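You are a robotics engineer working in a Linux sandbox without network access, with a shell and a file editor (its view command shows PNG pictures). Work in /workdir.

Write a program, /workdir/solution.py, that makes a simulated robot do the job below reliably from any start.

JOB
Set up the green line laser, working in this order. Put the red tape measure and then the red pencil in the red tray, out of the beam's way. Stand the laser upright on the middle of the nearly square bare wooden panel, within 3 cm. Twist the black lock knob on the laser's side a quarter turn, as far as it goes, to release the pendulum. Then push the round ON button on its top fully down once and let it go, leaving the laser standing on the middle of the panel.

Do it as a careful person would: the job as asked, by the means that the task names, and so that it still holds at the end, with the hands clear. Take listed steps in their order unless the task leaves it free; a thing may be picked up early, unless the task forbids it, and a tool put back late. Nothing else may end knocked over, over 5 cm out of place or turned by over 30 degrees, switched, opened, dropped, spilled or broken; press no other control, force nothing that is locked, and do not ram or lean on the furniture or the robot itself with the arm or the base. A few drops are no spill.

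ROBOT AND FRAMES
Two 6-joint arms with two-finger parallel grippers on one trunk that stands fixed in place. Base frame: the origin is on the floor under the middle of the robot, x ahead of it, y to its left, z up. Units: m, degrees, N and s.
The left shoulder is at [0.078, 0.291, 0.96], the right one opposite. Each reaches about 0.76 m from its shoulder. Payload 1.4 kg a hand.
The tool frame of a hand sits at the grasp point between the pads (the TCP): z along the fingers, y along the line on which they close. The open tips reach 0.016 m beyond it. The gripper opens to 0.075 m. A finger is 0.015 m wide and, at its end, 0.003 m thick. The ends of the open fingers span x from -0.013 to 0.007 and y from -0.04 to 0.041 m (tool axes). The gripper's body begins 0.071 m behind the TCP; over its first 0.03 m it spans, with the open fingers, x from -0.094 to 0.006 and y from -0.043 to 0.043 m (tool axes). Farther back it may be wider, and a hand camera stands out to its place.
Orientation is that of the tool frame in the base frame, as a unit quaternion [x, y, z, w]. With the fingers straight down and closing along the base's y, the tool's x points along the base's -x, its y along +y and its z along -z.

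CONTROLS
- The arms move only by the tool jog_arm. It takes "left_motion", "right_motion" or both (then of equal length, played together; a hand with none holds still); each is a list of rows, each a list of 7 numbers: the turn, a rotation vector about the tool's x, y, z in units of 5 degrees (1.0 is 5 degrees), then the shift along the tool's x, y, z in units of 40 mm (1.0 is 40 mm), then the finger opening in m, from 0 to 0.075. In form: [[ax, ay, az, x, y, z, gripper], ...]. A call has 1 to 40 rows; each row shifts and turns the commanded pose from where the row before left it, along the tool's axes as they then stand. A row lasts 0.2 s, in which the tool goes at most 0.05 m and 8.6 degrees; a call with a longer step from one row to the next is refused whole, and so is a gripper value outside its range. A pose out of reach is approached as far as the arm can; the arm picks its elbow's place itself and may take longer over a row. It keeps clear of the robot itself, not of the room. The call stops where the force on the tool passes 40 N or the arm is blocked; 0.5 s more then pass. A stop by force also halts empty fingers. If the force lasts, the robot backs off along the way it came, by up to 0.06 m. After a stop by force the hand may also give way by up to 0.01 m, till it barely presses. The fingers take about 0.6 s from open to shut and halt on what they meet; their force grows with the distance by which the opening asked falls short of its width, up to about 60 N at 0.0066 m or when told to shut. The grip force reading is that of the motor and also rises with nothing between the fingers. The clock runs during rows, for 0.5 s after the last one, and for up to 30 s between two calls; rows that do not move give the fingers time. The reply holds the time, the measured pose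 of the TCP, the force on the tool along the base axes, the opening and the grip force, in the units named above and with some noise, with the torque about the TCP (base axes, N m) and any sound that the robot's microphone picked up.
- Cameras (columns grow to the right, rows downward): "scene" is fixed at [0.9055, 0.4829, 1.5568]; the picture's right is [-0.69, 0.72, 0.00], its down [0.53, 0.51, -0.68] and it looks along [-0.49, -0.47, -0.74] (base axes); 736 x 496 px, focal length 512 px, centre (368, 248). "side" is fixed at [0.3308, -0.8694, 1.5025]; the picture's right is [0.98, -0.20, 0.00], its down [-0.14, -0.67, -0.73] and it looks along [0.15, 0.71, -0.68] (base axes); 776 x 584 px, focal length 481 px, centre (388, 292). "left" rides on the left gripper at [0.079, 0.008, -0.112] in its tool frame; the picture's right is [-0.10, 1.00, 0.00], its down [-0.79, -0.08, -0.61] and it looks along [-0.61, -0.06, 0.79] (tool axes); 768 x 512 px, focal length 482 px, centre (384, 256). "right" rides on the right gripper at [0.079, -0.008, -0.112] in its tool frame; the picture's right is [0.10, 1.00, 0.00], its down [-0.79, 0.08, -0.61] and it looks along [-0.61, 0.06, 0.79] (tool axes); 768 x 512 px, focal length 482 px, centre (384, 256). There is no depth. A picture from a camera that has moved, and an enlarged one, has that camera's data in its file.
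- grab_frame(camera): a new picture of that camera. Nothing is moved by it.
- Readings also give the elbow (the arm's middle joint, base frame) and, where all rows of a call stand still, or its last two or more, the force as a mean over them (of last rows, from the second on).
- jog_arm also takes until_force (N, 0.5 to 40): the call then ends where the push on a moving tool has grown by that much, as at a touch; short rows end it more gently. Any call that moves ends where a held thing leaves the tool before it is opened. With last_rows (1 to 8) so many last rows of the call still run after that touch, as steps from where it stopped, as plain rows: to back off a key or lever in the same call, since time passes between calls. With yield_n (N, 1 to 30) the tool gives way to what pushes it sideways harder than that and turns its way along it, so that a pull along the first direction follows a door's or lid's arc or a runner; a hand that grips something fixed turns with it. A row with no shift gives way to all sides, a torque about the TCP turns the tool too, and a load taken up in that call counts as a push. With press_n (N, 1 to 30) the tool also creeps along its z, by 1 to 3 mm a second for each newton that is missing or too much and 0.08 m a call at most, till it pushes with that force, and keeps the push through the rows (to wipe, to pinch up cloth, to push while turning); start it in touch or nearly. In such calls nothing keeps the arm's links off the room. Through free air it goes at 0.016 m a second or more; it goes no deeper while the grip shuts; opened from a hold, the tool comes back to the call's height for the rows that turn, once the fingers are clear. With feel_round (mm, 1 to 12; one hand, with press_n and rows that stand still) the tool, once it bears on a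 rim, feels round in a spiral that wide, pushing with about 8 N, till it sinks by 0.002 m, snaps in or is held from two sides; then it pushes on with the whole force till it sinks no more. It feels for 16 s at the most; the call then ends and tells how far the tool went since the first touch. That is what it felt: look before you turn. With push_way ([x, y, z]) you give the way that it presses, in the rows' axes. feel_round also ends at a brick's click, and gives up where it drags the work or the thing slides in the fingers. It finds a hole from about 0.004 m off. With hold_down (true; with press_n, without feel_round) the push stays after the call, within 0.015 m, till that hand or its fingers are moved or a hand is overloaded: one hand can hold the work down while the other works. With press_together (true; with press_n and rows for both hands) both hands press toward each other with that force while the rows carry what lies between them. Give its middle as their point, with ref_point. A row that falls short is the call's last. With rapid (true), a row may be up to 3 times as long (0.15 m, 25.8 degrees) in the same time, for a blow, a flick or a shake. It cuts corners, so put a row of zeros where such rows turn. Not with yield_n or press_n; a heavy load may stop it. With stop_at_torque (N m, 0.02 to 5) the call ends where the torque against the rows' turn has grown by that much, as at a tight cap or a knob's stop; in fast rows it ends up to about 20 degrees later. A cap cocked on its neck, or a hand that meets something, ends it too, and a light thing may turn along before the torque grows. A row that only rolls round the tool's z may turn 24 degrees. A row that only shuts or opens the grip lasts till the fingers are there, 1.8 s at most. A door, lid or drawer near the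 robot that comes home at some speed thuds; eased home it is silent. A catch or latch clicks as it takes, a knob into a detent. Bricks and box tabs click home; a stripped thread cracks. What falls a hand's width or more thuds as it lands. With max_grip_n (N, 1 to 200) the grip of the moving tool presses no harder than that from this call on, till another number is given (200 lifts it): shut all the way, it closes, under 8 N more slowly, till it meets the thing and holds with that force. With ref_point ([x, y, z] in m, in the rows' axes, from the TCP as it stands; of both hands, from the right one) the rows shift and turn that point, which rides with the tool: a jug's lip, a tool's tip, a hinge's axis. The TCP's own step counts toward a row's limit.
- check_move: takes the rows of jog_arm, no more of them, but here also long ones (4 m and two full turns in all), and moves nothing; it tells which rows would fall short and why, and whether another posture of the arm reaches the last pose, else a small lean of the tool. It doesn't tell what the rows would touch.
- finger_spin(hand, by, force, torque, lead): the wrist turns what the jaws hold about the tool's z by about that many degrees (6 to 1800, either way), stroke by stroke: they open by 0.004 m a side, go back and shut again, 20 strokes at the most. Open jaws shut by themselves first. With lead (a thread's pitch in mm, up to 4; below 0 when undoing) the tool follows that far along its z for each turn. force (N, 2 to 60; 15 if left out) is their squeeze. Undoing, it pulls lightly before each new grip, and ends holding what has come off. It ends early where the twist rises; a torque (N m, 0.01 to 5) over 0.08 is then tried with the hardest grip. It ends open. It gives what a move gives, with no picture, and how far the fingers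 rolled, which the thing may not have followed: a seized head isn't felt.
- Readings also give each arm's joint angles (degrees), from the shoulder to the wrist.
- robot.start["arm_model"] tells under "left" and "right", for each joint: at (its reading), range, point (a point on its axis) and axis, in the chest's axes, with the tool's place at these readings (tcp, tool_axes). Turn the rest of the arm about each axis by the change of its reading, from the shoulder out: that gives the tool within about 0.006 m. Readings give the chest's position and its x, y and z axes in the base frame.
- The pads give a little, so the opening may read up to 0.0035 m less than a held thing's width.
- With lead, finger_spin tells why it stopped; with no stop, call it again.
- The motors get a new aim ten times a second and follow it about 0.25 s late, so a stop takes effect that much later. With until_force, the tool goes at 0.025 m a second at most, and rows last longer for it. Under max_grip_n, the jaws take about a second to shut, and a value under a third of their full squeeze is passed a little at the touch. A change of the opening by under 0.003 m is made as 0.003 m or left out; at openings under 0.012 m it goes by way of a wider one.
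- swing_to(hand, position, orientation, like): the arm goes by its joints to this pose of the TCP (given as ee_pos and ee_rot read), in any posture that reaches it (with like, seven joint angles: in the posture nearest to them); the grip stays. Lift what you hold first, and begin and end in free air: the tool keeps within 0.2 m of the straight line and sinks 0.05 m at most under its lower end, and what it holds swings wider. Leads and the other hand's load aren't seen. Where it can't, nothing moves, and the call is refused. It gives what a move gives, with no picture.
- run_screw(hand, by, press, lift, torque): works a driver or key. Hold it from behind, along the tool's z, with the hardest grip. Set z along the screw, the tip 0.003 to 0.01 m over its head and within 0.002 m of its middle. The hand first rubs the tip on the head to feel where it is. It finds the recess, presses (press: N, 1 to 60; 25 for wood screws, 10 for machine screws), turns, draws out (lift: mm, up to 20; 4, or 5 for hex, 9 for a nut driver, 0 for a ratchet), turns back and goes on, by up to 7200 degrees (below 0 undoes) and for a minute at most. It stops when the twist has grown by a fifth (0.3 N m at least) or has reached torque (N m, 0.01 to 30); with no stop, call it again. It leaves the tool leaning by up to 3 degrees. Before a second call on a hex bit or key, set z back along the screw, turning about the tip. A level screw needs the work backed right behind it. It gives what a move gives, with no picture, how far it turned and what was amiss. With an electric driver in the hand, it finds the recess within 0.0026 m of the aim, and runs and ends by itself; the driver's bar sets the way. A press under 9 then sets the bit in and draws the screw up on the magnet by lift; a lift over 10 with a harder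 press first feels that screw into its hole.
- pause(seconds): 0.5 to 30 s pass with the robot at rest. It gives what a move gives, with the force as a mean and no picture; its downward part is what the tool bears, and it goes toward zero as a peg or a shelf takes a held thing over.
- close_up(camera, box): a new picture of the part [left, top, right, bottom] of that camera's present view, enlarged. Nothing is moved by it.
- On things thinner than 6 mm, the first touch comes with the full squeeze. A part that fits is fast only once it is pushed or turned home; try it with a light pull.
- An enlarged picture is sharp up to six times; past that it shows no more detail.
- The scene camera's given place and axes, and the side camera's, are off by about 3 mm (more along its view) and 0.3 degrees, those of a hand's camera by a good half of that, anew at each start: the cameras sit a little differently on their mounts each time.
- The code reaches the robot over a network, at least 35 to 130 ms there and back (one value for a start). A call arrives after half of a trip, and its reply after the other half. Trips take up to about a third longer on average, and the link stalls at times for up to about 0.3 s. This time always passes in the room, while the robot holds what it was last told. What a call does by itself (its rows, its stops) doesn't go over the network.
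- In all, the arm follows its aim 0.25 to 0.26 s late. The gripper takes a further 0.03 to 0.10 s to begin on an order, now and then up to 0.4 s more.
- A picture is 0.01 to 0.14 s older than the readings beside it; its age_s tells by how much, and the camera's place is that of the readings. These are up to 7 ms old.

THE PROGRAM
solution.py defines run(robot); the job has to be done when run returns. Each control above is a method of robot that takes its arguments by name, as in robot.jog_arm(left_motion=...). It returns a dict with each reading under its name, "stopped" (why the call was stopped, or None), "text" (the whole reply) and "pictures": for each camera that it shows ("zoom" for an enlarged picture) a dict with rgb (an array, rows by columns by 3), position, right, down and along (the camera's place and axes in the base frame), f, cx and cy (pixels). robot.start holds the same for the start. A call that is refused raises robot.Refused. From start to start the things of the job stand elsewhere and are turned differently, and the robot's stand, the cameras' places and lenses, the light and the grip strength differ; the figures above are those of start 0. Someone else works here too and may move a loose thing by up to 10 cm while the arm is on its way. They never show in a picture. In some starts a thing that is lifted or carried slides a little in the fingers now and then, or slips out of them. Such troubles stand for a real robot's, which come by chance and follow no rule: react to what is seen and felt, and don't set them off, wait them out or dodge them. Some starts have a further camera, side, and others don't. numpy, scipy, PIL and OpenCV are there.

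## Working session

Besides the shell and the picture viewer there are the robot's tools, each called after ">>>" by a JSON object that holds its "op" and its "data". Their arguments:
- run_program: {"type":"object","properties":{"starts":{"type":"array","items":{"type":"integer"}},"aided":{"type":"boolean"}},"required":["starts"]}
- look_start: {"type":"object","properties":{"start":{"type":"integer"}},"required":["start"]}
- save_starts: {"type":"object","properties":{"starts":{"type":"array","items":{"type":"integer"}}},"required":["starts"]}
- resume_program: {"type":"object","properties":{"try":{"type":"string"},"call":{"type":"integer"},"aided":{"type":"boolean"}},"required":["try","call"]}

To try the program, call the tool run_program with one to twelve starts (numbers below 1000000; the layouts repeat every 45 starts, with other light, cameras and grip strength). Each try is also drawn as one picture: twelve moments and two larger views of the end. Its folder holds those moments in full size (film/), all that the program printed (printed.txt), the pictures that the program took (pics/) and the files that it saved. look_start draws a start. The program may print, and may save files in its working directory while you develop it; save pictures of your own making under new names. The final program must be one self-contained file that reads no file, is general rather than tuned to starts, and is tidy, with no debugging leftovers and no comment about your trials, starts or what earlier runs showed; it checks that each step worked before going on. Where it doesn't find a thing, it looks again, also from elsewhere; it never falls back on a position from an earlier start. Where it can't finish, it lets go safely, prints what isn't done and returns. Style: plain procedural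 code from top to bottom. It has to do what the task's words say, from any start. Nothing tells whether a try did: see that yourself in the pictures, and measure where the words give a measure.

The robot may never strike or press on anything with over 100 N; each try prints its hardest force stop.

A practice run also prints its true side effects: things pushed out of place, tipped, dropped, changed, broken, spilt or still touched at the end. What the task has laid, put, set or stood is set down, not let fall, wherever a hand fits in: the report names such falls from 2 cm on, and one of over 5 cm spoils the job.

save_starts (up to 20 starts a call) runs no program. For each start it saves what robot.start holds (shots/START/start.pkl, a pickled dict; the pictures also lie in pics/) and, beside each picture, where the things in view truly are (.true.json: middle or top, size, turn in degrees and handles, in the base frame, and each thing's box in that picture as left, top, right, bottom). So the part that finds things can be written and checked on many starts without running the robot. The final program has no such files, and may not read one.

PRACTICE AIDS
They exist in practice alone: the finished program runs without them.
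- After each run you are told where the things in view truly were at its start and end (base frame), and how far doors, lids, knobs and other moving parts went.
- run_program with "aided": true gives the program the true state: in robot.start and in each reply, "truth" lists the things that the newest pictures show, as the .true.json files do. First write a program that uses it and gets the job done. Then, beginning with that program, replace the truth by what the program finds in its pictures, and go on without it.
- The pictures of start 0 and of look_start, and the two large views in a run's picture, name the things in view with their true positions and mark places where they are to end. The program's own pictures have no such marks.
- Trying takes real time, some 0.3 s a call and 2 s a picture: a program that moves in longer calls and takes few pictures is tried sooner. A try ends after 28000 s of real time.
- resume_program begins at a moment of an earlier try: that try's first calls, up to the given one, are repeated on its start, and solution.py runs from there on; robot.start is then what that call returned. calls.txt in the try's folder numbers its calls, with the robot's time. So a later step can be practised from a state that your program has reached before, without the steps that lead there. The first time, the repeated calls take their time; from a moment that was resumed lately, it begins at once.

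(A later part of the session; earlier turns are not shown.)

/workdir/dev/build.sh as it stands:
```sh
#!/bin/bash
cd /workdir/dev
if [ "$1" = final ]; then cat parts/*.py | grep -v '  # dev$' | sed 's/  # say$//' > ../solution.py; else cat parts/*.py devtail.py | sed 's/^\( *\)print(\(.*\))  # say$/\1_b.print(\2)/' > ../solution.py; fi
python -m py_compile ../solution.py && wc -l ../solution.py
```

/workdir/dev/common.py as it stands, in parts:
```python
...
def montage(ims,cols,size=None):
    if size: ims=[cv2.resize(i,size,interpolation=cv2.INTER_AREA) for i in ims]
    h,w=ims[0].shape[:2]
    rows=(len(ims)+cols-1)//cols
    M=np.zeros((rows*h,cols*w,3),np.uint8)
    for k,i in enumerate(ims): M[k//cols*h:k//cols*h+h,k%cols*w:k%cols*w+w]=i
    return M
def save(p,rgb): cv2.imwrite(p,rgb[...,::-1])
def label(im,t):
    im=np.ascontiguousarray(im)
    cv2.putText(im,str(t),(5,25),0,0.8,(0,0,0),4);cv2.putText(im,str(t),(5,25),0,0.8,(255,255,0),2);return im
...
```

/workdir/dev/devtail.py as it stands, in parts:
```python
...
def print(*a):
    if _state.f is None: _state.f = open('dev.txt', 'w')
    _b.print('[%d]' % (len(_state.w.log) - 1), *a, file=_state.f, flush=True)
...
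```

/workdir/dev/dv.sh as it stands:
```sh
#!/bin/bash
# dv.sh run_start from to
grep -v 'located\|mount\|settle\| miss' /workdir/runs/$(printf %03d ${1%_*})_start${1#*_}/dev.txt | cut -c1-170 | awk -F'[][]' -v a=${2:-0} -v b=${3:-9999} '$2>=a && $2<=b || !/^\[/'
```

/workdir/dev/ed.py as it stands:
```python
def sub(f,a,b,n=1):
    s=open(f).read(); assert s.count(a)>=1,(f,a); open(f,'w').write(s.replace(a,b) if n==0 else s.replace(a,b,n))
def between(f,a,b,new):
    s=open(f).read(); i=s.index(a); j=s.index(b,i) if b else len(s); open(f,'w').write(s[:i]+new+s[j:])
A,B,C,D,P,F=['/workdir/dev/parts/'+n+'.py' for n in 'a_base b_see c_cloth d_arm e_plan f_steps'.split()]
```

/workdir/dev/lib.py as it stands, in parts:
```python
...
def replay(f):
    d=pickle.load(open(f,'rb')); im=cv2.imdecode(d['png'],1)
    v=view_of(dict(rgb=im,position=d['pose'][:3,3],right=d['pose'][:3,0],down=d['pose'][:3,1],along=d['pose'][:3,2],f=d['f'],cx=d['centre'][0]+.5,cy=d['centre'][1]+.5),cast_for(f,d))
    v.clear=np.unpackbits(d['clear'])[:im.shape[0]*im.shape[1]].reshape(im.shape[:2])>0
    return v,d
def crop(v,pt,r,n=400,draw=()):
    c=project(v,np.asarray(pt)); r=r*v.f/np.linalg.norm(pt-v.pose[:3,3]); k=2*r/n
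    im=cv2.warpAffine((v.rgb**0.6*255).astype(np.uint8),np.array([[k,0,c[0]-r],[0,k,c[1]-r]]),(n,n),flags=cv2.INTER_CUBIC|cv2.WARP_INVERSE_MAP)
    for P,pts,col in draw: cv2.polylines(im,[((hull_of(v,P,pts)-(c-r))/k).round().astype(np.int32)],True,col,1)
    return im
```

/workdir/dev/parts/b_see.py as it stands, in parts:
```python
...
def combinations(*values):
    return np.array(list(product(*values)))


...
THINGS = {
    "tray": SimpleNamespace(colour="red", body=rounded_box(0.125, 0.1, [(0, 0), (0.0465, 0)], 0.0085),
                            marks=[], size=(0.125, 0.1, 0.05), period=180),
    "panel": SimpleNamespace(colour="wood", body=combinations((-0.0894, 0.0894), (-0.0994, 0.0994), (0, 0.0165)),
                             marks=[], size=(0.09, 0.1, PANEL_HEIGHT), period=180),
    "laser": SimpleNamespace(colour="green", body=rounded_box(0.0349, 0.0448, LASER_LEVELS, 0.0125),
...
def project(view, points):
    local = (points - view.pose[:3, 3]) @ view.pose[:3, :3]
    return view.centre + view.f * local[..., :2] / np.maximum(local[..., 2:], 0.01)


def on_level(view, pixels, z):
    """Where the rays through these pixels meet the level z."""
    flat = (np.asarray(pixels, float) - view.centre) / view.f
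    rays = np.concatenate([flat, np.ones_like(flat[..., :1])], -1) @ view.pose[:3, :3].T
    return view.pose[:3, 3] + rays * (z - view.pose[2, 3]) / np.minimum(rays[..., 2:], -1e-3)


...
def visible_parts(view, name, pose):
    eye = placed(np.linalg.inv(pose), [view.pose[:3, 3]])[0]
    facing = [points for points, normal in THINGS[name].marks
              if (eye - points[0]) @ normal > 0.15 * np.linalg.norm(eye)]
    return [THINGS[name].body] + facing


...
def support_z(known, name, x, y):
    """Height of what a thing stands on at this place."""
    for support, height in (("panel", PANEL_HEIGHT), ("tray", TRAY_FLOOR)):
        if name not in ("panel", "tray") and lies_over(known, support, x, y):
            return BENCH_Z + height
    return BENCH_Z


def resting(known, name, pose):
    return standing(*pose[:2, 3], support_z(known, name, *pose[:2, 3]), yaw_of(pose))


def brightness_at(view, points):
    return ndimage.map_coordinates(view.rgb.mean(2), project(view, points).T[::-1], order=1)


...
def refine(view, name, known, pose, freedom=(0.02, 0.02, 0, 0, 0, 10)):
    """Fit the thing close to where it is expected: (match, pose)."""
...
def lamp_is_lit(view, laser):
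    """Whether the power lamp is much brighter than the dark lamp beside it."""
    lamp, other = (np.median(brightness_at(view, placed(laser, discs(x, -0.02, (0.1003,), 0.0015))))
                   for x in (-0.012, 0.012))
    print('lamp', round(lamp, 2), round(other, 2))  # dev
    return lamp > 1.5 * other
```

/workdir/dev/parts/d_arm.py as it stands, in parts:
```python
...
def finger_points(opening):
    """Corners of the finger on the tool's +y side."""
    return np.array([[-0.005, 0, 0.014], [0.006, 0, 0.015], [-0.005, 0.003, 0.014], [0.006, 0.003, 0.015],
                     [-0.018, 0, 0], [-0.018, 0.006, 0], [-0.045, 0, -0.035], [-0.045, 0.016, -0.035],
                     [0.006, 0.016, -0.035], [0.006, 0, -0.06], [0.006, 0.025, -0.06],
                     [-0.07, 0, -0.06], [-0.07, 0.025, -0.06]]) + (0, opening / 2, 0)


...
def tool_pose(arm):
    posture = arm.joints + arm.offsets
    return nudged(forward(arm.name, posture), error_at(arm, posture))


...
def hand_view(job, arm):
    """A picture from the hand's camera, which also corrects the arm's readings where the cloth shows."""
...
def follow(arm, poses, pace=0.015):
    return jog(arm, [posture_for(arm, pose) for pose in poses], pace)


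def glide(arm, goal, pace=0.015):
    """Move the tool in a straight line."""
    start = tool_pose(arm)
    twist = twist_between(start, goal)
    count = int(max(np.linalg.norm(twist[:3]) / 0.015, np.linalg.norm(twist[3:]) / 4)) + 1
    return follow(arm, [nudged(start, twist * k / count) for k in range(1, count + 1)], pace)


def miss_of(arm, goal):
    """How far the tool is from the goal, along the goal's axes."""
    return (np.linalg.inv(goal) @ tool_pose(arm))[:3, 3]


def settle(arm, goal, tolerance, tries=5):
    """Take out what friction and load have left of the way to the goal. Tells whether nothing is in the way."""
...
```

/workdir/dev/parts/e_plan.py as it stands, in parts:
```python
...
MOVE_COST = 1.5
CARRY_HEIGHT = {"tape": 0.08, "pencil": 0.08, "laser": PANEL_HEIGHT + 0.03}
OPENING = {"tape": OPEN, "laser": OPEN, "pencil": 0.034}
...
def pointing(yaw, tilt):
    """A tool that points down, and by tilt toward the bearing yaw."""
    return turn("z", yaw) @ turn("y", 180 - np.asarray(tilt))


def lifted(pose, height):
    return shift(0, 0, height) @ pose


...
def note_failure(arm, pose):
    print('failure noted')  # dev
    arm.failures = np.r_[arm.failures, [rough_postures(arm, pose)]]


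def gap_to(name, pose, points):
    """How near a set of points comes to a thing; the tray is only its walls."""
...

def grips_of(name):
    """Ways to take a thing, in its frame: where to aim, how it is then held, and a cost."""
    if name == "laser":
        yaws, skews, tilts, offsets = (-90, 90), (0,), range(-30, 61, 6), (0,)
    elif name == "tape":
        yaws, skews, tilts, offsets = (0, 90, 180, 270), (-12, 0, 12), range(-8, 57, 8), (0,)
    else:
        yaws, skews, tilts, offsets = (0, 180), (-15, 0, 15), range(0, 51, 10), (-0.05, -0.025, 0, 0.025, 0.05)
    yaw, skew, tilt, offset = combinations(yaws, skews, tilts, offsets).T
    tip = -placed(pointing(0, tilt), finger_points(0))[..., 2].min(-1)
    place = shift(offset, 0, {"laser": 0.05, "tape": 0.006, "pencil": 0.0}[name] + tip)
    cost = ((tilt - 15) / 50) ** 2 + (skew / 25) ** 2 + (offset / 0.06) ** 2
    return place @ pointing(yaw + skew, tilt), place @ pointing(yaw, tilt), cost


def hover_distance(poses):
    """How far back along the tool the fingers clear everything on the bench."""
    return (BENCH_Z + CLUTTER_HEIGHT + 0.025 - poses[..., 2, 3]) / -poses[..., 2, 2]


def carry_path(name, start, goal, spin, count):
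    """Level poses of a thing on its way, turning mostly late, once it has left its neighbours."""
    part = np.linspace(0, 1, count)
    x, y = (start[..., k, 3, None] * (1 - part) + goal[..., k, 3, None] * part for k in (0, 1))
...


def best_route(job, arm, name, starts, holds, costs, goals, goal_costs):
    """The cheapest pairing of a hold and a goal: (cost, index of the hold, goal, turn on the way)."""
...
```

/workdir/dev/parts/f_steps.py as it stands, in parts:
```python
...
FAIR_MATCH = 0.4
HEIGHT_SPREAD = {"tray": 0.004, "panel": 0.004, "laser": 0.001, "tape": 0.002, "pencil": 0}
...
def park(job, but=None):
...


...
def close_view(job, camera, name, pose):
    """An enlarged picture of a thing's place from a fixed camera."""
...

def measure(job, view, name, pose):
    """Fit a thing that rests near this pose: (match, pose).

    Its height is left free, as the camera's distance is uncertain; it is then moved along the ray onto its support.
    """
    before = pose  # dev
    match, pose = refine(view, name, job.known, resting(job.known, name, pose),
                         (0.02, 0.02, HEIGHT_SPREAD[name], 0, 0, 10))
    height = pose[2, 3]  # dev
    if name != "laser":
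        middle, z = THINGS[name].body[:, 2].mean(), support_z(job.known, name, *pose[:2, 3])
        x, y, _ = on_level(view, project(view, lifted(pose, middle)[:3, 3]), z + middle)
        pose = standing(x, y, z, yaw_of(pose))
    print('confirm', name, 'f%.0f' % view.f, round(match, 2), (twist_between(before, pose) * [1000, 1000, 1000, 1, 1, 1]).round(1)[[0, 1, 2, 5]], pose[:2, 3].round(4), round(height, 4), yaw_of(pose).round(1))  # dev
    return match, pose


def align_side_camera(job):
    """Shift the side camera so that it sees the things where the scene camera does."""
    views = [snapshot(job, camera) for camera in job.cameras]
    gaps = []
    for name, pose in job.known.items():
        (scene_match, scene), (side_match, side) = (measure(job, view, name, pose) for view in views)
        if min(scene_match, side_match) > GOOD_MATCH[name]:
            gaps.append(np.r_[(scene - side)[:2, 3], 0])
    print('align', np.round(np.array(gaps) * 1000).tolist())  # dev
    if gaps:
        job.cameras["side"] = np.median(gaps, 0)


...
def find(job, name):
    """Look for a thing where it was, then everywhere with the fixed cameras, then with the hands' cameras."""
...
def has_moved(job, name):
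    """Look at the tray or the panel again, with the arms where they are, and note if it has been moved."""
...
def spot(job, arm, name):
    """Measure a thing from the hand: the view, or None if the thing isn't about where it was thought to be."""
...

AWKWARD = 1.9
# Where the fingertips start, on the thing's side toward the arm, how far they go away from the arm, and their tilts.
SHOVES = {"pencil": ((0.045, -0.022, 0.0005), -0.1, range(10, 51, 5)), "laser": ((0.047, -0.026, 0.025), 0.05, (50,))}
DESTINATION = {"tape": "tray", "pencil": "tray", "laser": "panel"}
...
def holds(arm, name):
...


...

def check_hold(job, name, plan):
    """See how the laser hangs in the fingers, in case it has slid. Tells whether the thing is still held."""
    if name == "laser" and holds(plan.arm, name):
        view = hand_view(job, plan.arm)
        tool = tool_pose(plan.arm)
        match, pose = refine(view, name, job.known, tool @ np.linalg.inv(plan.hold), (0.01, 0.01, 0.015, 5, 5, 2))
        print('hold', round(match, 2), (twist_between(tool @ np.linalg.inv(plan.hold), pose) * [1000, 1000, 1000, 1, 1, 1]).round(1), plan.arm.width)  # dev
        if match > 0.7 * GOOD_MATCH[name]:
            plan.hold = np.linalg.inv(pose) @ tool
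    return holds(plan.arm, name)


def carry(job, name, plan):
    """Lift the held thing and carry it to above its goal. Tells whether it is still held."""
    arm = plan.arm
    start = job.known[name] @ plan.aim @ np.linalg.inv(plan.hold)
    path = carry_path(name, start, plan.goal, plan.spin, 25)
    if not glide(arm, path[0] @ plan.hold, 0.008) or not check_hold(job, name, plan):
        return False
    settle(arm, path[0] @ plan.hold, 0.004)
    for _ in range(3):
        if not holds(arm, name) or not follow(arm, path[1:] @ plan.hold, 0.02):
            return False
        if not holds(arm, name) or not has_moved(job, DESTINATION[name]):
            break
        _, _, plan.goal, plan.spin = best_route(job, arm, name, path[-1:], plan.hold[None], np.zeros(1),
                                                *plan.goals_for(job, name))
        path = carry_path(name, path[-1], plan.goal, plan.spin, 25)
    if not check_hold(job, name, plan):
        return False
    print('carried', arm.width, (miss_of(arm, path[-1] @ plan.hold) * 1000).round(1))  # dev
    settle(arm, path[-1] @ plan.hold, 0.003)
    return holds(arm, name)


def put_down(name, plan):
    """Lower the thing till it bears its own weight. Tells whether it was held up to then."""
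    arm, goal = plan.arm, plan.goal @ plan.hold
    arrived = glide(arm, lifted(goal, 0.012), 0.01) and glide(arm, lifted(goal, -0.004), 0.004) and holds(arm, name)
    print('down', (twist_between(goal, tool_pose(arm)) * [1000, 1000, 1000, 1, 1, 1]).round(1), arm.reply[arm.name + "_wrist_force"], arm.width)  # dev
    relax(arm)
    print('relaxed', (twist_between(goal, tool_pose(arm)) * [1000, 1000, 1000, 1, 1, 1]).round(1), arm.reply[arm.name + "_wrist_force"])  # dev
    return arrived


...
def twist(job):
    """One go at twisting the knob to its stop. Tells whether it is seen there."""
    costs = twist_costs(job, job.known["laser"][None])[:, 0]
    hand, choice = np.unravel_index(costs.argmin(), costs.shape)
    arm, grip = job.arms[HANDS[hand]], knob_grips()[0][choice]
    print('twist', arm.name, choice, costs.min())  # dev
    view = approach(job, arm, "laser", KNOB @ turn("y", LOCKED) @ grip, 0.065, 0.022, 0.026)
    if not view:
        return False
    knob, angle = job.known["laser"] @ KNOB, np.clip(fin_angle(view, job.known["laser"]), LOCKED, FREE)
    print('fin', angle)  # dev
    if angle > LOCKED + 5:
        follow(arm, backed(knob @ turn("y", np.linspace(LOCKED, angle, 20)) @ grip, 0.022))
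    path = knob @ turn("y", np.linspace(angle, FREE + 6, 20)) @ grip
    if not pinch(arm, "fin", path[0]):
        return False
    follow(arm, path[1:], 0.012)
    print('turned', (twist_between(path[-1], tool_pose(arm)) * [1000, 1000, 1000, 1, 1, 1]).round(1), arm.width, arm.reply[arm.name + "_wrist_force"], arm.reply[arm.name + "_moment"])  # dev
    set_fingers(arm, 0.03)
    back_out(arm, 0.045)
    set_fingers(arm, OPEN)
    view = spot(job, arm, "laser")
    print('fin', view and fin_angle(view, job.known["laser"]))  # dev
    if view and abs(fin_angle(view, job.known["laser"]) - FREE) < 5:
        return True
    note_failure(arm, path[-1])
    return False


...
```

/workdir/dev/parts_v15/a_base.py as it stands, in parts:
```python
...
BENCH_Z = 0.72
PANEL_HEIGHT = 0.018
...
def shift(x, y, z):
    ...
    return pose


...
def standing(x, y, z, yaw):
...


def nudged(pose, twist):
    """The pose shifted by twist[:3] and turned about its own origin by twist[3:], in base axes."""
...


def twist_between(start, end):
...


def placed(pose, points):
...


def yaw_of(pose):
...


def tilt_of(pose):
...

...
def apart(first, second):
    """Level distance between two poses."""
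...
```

```bash
cd /workdir/dev; cat > e6.py <<'EOF'
from ed import *
sub(B,'def brightness_at','''def leaning(known, pose):
    """The poses, none or one, in which the laser would lean on the panel's edge near this pose."""
    place = placed(np.linalg.inv(known["panel"]), [pose[:3, 3]])[0, :2]
    beyond = np.abs(place) - THINGS["panel"].size[:2]
    if not -0.025 < beyond.max() < 0.07:
        return []
    outward = known["panel"][:3, beyond.argmax()] * np.sign(place[beyond.argmax()])
    upright = standing(*pose[:2, 3], BENCH_Z + PANEL_HEIGHT / 2, yaw_of(pose))
    return [pose if tilt_of(pose) > 5 else nudged(upright, np.r_[0, 0, 0, 15 * np.cross((0, 0, 1), outward)])]


def brightness_at''')
between(F,'def measure','def align_side_camera','''def measure(job, view, name, pose):
    """Fit a thing that rests near this pose: (match, pose).

    Its height is left free, as the camera's distance is uncertain; it is then moved along the ray onto its support.
    """
    match, fit = refine(view, name, job.known, resting(job.known, name, pose),
                        (0.02, 0.02, HEIGHT_SPREAD[name], 0, 0, 10))
    height = fit[2, 3]  # dev
    if name == "laser":
        for guess in leaning(job.known, pose):
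            rival, tilted = refine(view, name, job.known, guess, (0.02, 0.02, 0.003, 6, 6, 10))
            if rival > match + 0.1 and tilt_of(tilted) > 5:
                match, fit = rival, tilted
                print('LEANING', tilt_of(fit).round(1), fit[2, 3].round(4))  # dev
    else:
        middle, z = THINGS[name].body[:, 2].mean(), support_z(job.known, name, *fit[:2, 3])
        x, y, _ = on_level(view, project(view, lifted(fit, middle)[:3, 3]), z + middle)
        fit = standing(x, y, z, yaw_of(fit))
    print('confirm', name, 'f%.0f' % view.f, round(match, 2), (twist_between(pose, fit) * [1000, 1000, 1000, 1, 1, 1]).round(1)[[0, 1, 2, 5]], fit[:2, 3].round(4), round(height, 4), yaw_of(fit).round(1))  # dev
    return match, fit


''')
between(F,'def check_hold','def put_down','''def check_hold(job, name, plan):
    """Whether the thing is still well held. The laser is looked at, to allow for a small slide in the fingers."""
    if name != "laser" or not holds(plan.arm, name):
        return holds(plan.arm, name)
    view = hand_view(job, plan.arm)
    tool = tool_pose(plan.arm)
    expected = tool @ np.linalg.inv(plan.hold)
    fits = [refine(view, name, job.known, lifted(expected, -slide), (0.002, 0.01, 0.015, 8, 1.5, 1.5))
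            for slide in (0, 0.015, 0.035)]
    match, pose = max(fits, key=lambda fit: fit[0] - 4 * np.linalg.norm((fit[1] - expected)[:3, 3]))
    print('hold', round(match, 2), (twist_between(expected, pose) * [1000, 1000, 1000, 1, 1, 1]).round(1), plan.arm.width)  # dev
    if match > FAIR_MATCH:
        plan.hold = np.linalg.inv(pose) @ tool
    return plan.hold[2, 3] - plan.aim[2, 3] < LARGE_SLIDE


def convey(name, plan, path):
    """Take the held thing along a path, or back to its start if the arm is stopped. Tells whether it got through."""
    arm, tools = plan.arm, path @ plan.hold
    settle(arm, tools[0], 0.004)
    if holds(arm, name) and follow(arm, tools[1:], 0.02):
        return holds(arm, name)
    if holds(arm, name):
        note_failure(arm, tool_pose(arm))
        follow(arm, tools[apart(tools, tool_pose(arm)).argmin()::-1], 0.02)
    return False


def carry(job, name, plan):
    """Lift the held thing and carry it to above its goal. Tells whether it is there and still well held.

    The laser halts before the panel's edge, which it would catch if it had slid down.
    """
    arm = plan.arm
    path = carry_path(name, job.known[name] @ plan.aim @ np.linalg.inv(plan.hold), plan.goal, plan.spin, 25)
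    if not glide(arm, path[0] @ plan.hold, 0.008) or not check_hold(job, name, plan):
        return False
    halt = np.argmax(gap_to("panel", job.known["panel"], path[:, None, :3, 3]) < 0.065) - 1
    if name == "laser" and halt > 1:
        if not convey(name, plan, path[:halt + 1]) or not check_hold(job, name, plan):
            return False
        path = path[halt:]
    for _ in range(3):
        if not convey(name, plan, path):
            return False
        if not has_moved(job, DESTINATION[name]):
            break
        _, _, plan.goal, plan.spin = best_route(job, arm, name, path[-1:], plan.hold[None], np.zeros(1),
                                                *plan.goals_for(job, name))
        path = carry_path(name, path[-1], plan.goal, plan.spin, 25)
    if not check_hold(job, name, plan):
        return False
    print('carried', arm.width, (miss_of(arm, path[-1] @ plan.hold) * 1000).round(1))  # dev
    settle(arm, path[-1] @ plan.hold, 0.003)
    return holds(arm, name)


''')
sub(F,'AWKWARD = 1.9\n','AWKWARD = 1.9\nLARGE_SLIDE = 0.02\n')
sub(P,'"laser": PANEL_HEIGHT + 0.03}','"laser": PANEL_HEIGHT + 0.027}')
sub(P,'{"laser": 0.05, "tape"','{"laser": 0.043, "tape"')
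sub(F,'''    view = spot(job, arm, "laser")
    lit = bool(view) and lamp_is_lit(view, job.known["laser"])
    if arm.clicks or lit:
        return True
    note_failure(arm, touch)
    return False
''','''    if arm.clicks:
        return True
    note_failure(arm, touch)
    views = [spot(job, arm, "laser")]
    park(job)
    find(job, "laser")
    views += [close_view(job, camera, "laser", job.known["laser"]) for camera in job.cameras]
    return any(view and lamp_is_lit(view, job.known["laser"]) for view in views)
''')
EOF
python e6.py; cat > t21.py <<'EOF'
from lib import *
ims=[]
for c in (130,132,141,150):
    f=glob.glob('/workdir/runs/022_start153/r%03d*'%c)[0]; v,d=replay(f)
    job=SimpleNamespace(known=d['known']); m,P=measure(job,v,'laser',d['prior']); print(placed(P,[[0,0,0.05]]))
    ims.append(label(crop(v,placed(P,[[0,0,.05]])[0],0.1,380,[(P,p,(255,255,0)) for p in visible_parts(v,'laser',P)]),f'{c} {m:.2f}'))
save('z.png',montage(ims,4))
EOF
python t21.py; python t16.py | awk -F'|' '{print $1,$4,$9}' | paste - - - 
```

```text
LEANING 13.8 0.7405
confirm laser f3134 0.87 [-1.9 17.4 20.5  1.3] [0.429  0.1566] 0.7197 -109.3
[[0.4268 0.1683 0.7891]]
LEANING 12.1 0.7324
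confirm laser f3156 0.77 [ 4.8 -4.2 12.4  3.6] [0.4217 0.1531] 0.72 -110.5
[[0.4217 0.1635 0.7813]]
LEANING 14.2 0.7356
confirm laser f482 0.94 [ 0.3  0.7 15.6  2.5] [0.4279 0.152 ] 0.7198 -109.4
[[0.4247 0.1639 0.784 ]]
LEANING 14.2 0.7368
confirm laser f482 0.75 [ -6.3 -11.9  16.8  -3.2] [0.4253 0.1496] 0.7205 70.7
[[0.4234 0.1618 0.7853]]
 0   Ll 3.2/0.3 e94   Ll 3.7/0.4 e94 	 1   Ll 1.7/0.2 e74   Ll 2.6/0.1 e86 	 2   Ll 1.3/0.9 e56   Ll 13.3/12.3 e43 
 3   Ll 2.2/0.7 e76   Ll 3.7/0.3 e121 	 4   Ll 1.0/0.3 e61   Ll 0.8/0.3 e63 	 5   Ll 2.5/0.1 e125   Ll 2.7/0.2 e125 
 6   Ll 5.5/0.5 e62   Ll 7.3/1.5 e51 	 7   Ll 2.5/1.2 e73   Ll 3.5/0.4 e75 	 8   Ll 2.8/0.4 e76   Ll 2.8/0.5 e71 
 9   Ll 3.7/0.9 e112   Ll 4.7/0.9 e106 	10   Ll 0.3/0.1 e67   Ll 0.3/0.2 e69 	11   Ll 1.7/0.9 e91   Ll 1.7/0.8 e84 
12   Ll 2.6/0.1 e103   Ll 2.7/0.1 e104 	13   Ll 0.5/0.3 e85   Ll 0.5/0.3 e77 	14   Ll 0.4/0.1 e81   Ll 0.3/0.1 e73 
15   Ll 0.8/0.1 e126   Ll 0.5/0.1 e121 	16   Ll 0.4/0.4 e108   Ll 0.4/0.4 e102 	17   Ll 0.5/0.0 e128   Ll 0.4/0.0 e123 
18   Ll 2.1/0.5 e121   Ll 1.9/0.6 e114 	19   Ll 0.5/0.3 e87   Ll 0.5/0.4 e88 	20   Ll 2.3/2.0 e49   Ll 44.1/22.8 e32 
21   Ll 0.9/0.3 e113   Ll 0.8/0.3 e108 	22   Ll 0.3/0.1 e111   Ll 0.3/0.2 e112 	23   Ll 1.3/0.4 e101   Ll 1.1/0.3 e92 
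24   Ll 1.1/0.2 e102   Ll 1.2/0.2 e96 	25   Ll 3.3/0.2 e119   Ll 3.9/0.3 e120 	26   Lr 2.9/0.6 e52   Ll 3.1/0.3 e117 
27   Lr 2.9/0.3 e89   Lr 3.5/0.3 e82 	28   Ll 1.1/0.5 e106   Ll 1.2/0.7 e98 	29   Ll 5.5/0.1 e93   Ll 5.5/0.1 e86 
30   Ll 3.1/0.3 e77   Ll 2.9/0.3 e68 	31   Ll 4.2/0.8 e57   Ll 7.9/2.0 e44 	32   Ll 0.4/0.1 e81   Ll 0.4/0.2 e82 
33   Ll 1.4/0.1 e126   Ll 1.4/0.1 e113 	34   Ll 0.8/0.2 e120   Ll 0.7/0.2 e110 	35   Ll 4.6/0.9 e127   Ll 5.8/0.1 e76 
36   Ll 3.8/0.5 e121   Ll 4.3/0.6 e119 	37   Ll 0.6/0.4 e58   Ll 0.7/0.5 e57 	38   Ll 1.1/0.7 e107   Ll 1.9/0.7 e101 
39   Ll 0.6/0.4 e73   Ll 0.6/0.5 e66 	40   Ll 2.7/0.3 e99   Ll 1.9/0.3 e93 	41   Ll 0.5/0.4 e104   Ll 0.5/0.5 e101 
42   Ll 1.4/0.4 e118   Ll 1.1/0.3 e112 	43   Ll 0.8/0.5 e62   Ll 0.9/0.6 e58 	44   Ll 0.4/0.1 e106   Ll 0.3/0.1 e107 
```

View /workdir/dev/z.png

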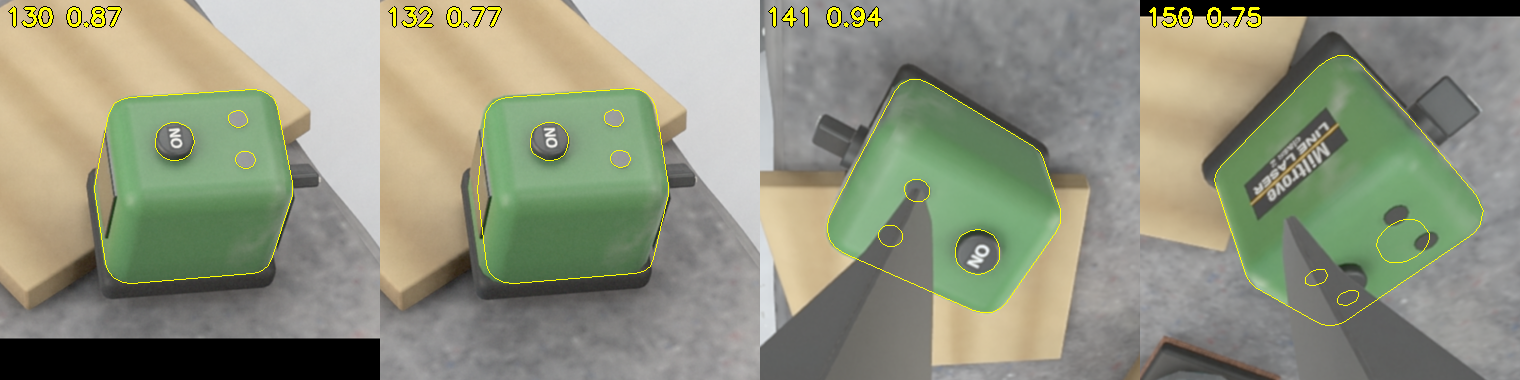

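```bash
cd /workdir/dev; cat > e7.py <<'EOF'
from ed import *
sub(B,'"""The poses, none or one, in which','"""Poses in which')
between(B,'    outward = known["panel"]','def brightness_at','''    if tilt_of(pose) > 5:
        return [pose]
    outward = known["panel"][:3, beyond.argmax()] * np.sign(place[beyond.argmax()])
    return [nudged(upright, np.r_[0, 0, 0, 15 * np.cross((0, 0, 1), outward)])
            for upright in standing(*pose[:2, 3], BENCH_Z + PANEL_HEIGHT / 2, yaw_of(pose) + np.array([0, 180]))]


''')
sub(F,'''            if rival > match + 0.1 and tilt_of(tilted) > 5:''','''            if rival > match + 0.1 * (tilt_of(fit) < 5) and tilt_of(tilted) > 5:''')
between(P,'def grips_of','def hover_distance','''def grips_of(name):
    """Ways to take a thing, in its frame: where to aim, how it is then held, and a cost."""
    if name == "laser":
        ways = (-90, 90), (0,), range(-30, 61, 6), (0,), (0.043, 0.051)
    elif name == "tape":
        ways = (0, 90, 180, 270), (-12, 0, 12), range(-8, 57, 8), (0,), (0.006,)
    else:
        ways = (0, 180), (-15, 0, 15), range(0, 51, 10), (-0.05, -0.025, 0, 0.025, 0.05), (0,)
    yaw, skew, tilt, offset, height = combinations(*ways).T
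    place = shift(offset, 0, height - placed(pointing(0, tilt), finger_points(0))[..., 2].min(-1))
    cost = ((tilt - 15) / 50) ** 2 + (skew / 25) ** 2 + (offset / 0.06) ** 2 + (height - height.min()) / 0.02
    return place @ pointing(yaw + skew, tilt), place @ pointing(yaw, tilt), cost


''')
EOF
python e7.py; python t21.py; ./build.sh
```

```text
LEANING 13.8 0.7405
confirm laser f3134 0.87 [-1.9 17.4 20.5  1.3] [0.429  0.1566] 0.7197 -109.3
[[0.4268 0.1683 0.7891]]
LEANING 12.1 0.7324
confirm laser f3156 0.77 [ 4.8 -4.2 12.4  3.6] [0.4217 0.1531] 0.72 -110.5
[[0.4217 0.1635 0.7813]]
LEANING 14.2 0.7356
confirm laser f482 0.94 [ 0.3  0.7 15.6  2.5] [0.4279 0.152 ] 0.7198 -109.4
[[0.4247 0.1639 0.784 ]]
LEANING 14.2 0.7368
LEANING 13.7 0.7371
confirm laser f482 0.92 [ -6.  -11.6  17.1 175.2] [0.4257 0.15  ] 0.7205 -109.6
[[0.4232 0.1616 0.7857]]
1542 ../solution.py
```

```bash
cd /workdir; sed -n '125,130p' runs/022_start153/calls.txt | cut -c1-150
```

```text
125 162.9 s jog_arm
126 164.5 s jog_arm
127 165.6 s jog_arm
128 169.2 s jog_arm
129 169.2 s close_up
130 169.4 s close_up
```

```bash
cd /workdir/dev; cat > resume_tail.py <<'EOF'

_run2 = run
_find = find
def find(job, name):
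    if name != 'pencil': _find(job, name)
def stow(job, name): pass
def run(robot):
    start = dict(robot.start); start['pictures'] = {c: robot.grab_frame(camera=c)['pictures'][c] for c in ('scene', 'left', 'right')}
    class R:
        Refused = robot.Refused
        def __getattr__(self, n): return getattr(robot, n)
    r = R(); r.start = start
    _run2(r)
EOF
./build.sh; cat resume_tail.py >> ../solution.py
```

```text
1542 ../solution.py
```

>>> {"op": "resume_program", "data": {"try": "runs/022_start153", "call": 128}}

```text
start 153: the program ran to its end; ended at 367 s after 139 calls; force stops 0; side effects: none; picture: runs/023_start153/film.png
truly, at the start (base frame, m): tape measure middle [0.534, -0.189, 0.737], turned -4.0 degrees; coffee pod tray middle [0.459, -0.399, 0.745], turned 14.0 degrees; carpenter's pencil middle [0.405, -0.149, 0.724], turned 34.0 degrees; line laser middle [0.393, 0.342, 0.77], turned 167.0 degrees; bare wood panel middle [0.441, 0.047, 0.729], turned 102.0 degrees; laser pendulum lock middle [0.405, 0.395, 0.778], turned to 0.0 degrees (shut 0.0, open 90.0); line laser power button middle [0.39, 0.327, 0.822], slid to -0.0 (shut 0.0, open 0.004); cordless orbital sander switch middle [0.64, 0.21, 0.786], turned to -0.0 degrees (shut 0.0, open 50.0); battery pack test button middle [0.634, -0.36, 0.738], slid to -0.0 (shut 0.0, open 0.004); battery pack middle [0.656, -0.33, 0.75], turned -90.0 degrees; battery pack release latch middle [0.652, -0.279, 0.75], turned to -0.0 degrees (shut 0.0, open 14.0); cordless orbital sander dust fan middle [0.69, 0.21, 0.742], turned to 0.0 degrees (shut 0.0, open 360.0); cordless orbital sander middle [0.721, 0.21, 0.779], turned -90.0 degrees
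truly, at the end (base frame, m): tape measure middle [0.52, -0.408, 0.741], turned 0.0 degrees; coffee pod tray middle [0.457, -0.398, 0.745], turned 14.0 degrees; carpenter's pencil middle [0.442, -0.4, 0.728], turned 58.0 degrees; line laser middle [0.437, 0.053, 0.788], turned -56.0 degrees; bare wood panel middle [0.441, 0.046, 0.729], turned 101.0 degrees; laser pendulum lock middle [0.392, 0.022, 0.796], turned to 90.0 degrees (shut 0.0, open 90.0); line laser power button middle [0.449, 0.062, 0.84], slid to -0.0 (shut 0.0, open 0.004)
truly, parts that move: laser pendulum lock turns from 0 (shut) to 90 (open) degrees: 0 at the start, 0 to 90 on the way, 90 at the end; line laser power button slides from 0 (shut) to 4 (open) mm: -0 at the start, -0 to 4 on the way, -0 at the end; cordless orbital sander switch turns from 0 (shut) to 50 (open) degrees: -0 at the start, -0 to -0 on the way, -0 at the end; battery pack test button slides from 0 (shut) to 4 (open) mm: -0 at the start, -0 to -0 on the way, -0 at the end; battery pack release latch turns from 0 (shut) to 14 (open) degrees: -0 at the start, -0 to -0 on the way, -0 at the end; cordless orbital sander dust fan turns from 0 (shut) to 360 (open) degrees: 0 at the start, 0 to 0 on the way, 0 at the end; drywall screw slides from 0 (shut) to 21 (open) mm: 0 at the start, 0 to 21 on the way, 21 at the end; cordless drill driver trigger slides from 0 (shut) to 8 (open) mm: -0 at the start, -0 to -0 on the way, -0 at the end
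```

```bash
cd /workdir/dev; python an.py 23; ./dv.sh 23_153 38 75; ./build.sh
```

```text
== 023_start153
   [6] LEANING 13.9 0.7413
   [6] confirm laser f3156 0.86 [13.4 0.8 23.1 4.8] [0.4297 0.1569] 0.7198 -109.3
   [8] confirm tape f3156 0.23 [ 1.9 4. 0. -80.1] [ 0.6574 -0.279 ] 0.721 -81.5
   [9] confirm tape f3137 0.15 [ 1.1 4.5 0. -30.9] [ 0.6374 -0.7268] 0.7206 -30.9
   [18] confirm tape f482 0.17 [ -0.4 0.1 -0. -19.2] [0.6657 0.2042] 0.72 -5.5
   [18] confirm tape f482 0.22 [-0.9 0.3 0.6 -2. ] [0.6707 0.2078] 0.7194 -5.5
   [27] confirm tape f482 0.19 [-0. 0. 0. 6.4] [ 0.4689 -0.3227] 0.7241 20.1
   [27] confirm tape f482 0.23 [-0.4 0. 0.4 9.2] [0.6845 0.2116] 0.7196 11.5
   [48] miss [-8.6 -5.9 1.6 -1. -0.8 2.4] 156
   [58] miss [-10.3 -13.4 4.3 -2.3 -1.5 -0.3] 225
   [67] LEANING 13.9 0.7439
   [70] LEANING 13.9 0.7353
   [73] LEANING 14.2 0.7359
   [76] LEANING 14.0 0.7355
   [87] hold 0.73 [ -6.3 -1.7 -32.5 0.4 1. -2.8] 0.0705
   c119 lal1.0/0.0 c12 twr1.0 -45 45 c12 prl0.2 pT/-3.4 p1/-3.5 c12
[66] confirm panel f2438 0.78 [-0.  0.  0. -0.] [0.4356 0.0397] 0.7291 101.4
[67] LEANING 13.9 0.7439
[67] confirm laser f3156 0.88 [ 0.2  2.   2.6 -0.3] [0.4299 0.1589] 0.7201 -109.5
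[67] off centre 0.1193
[67] plan laser left 1.0 0.0 57 [0.436 0.04  0.738]
[70] LEANING 13.9 0.7353
[70] confirm laser f482 0.95 [-4.5 -7.1 -8.5 -0.1] [0.4254 0.1518] 0.7203 -109.7
[73] LEANING 14.2 0.7359
[73] confirm laser f482 0.96 [-0.  -0.2  0.5  0. ] [0.4254 0.1516] 0.7195 -109.7
1542 ../solution.py
```

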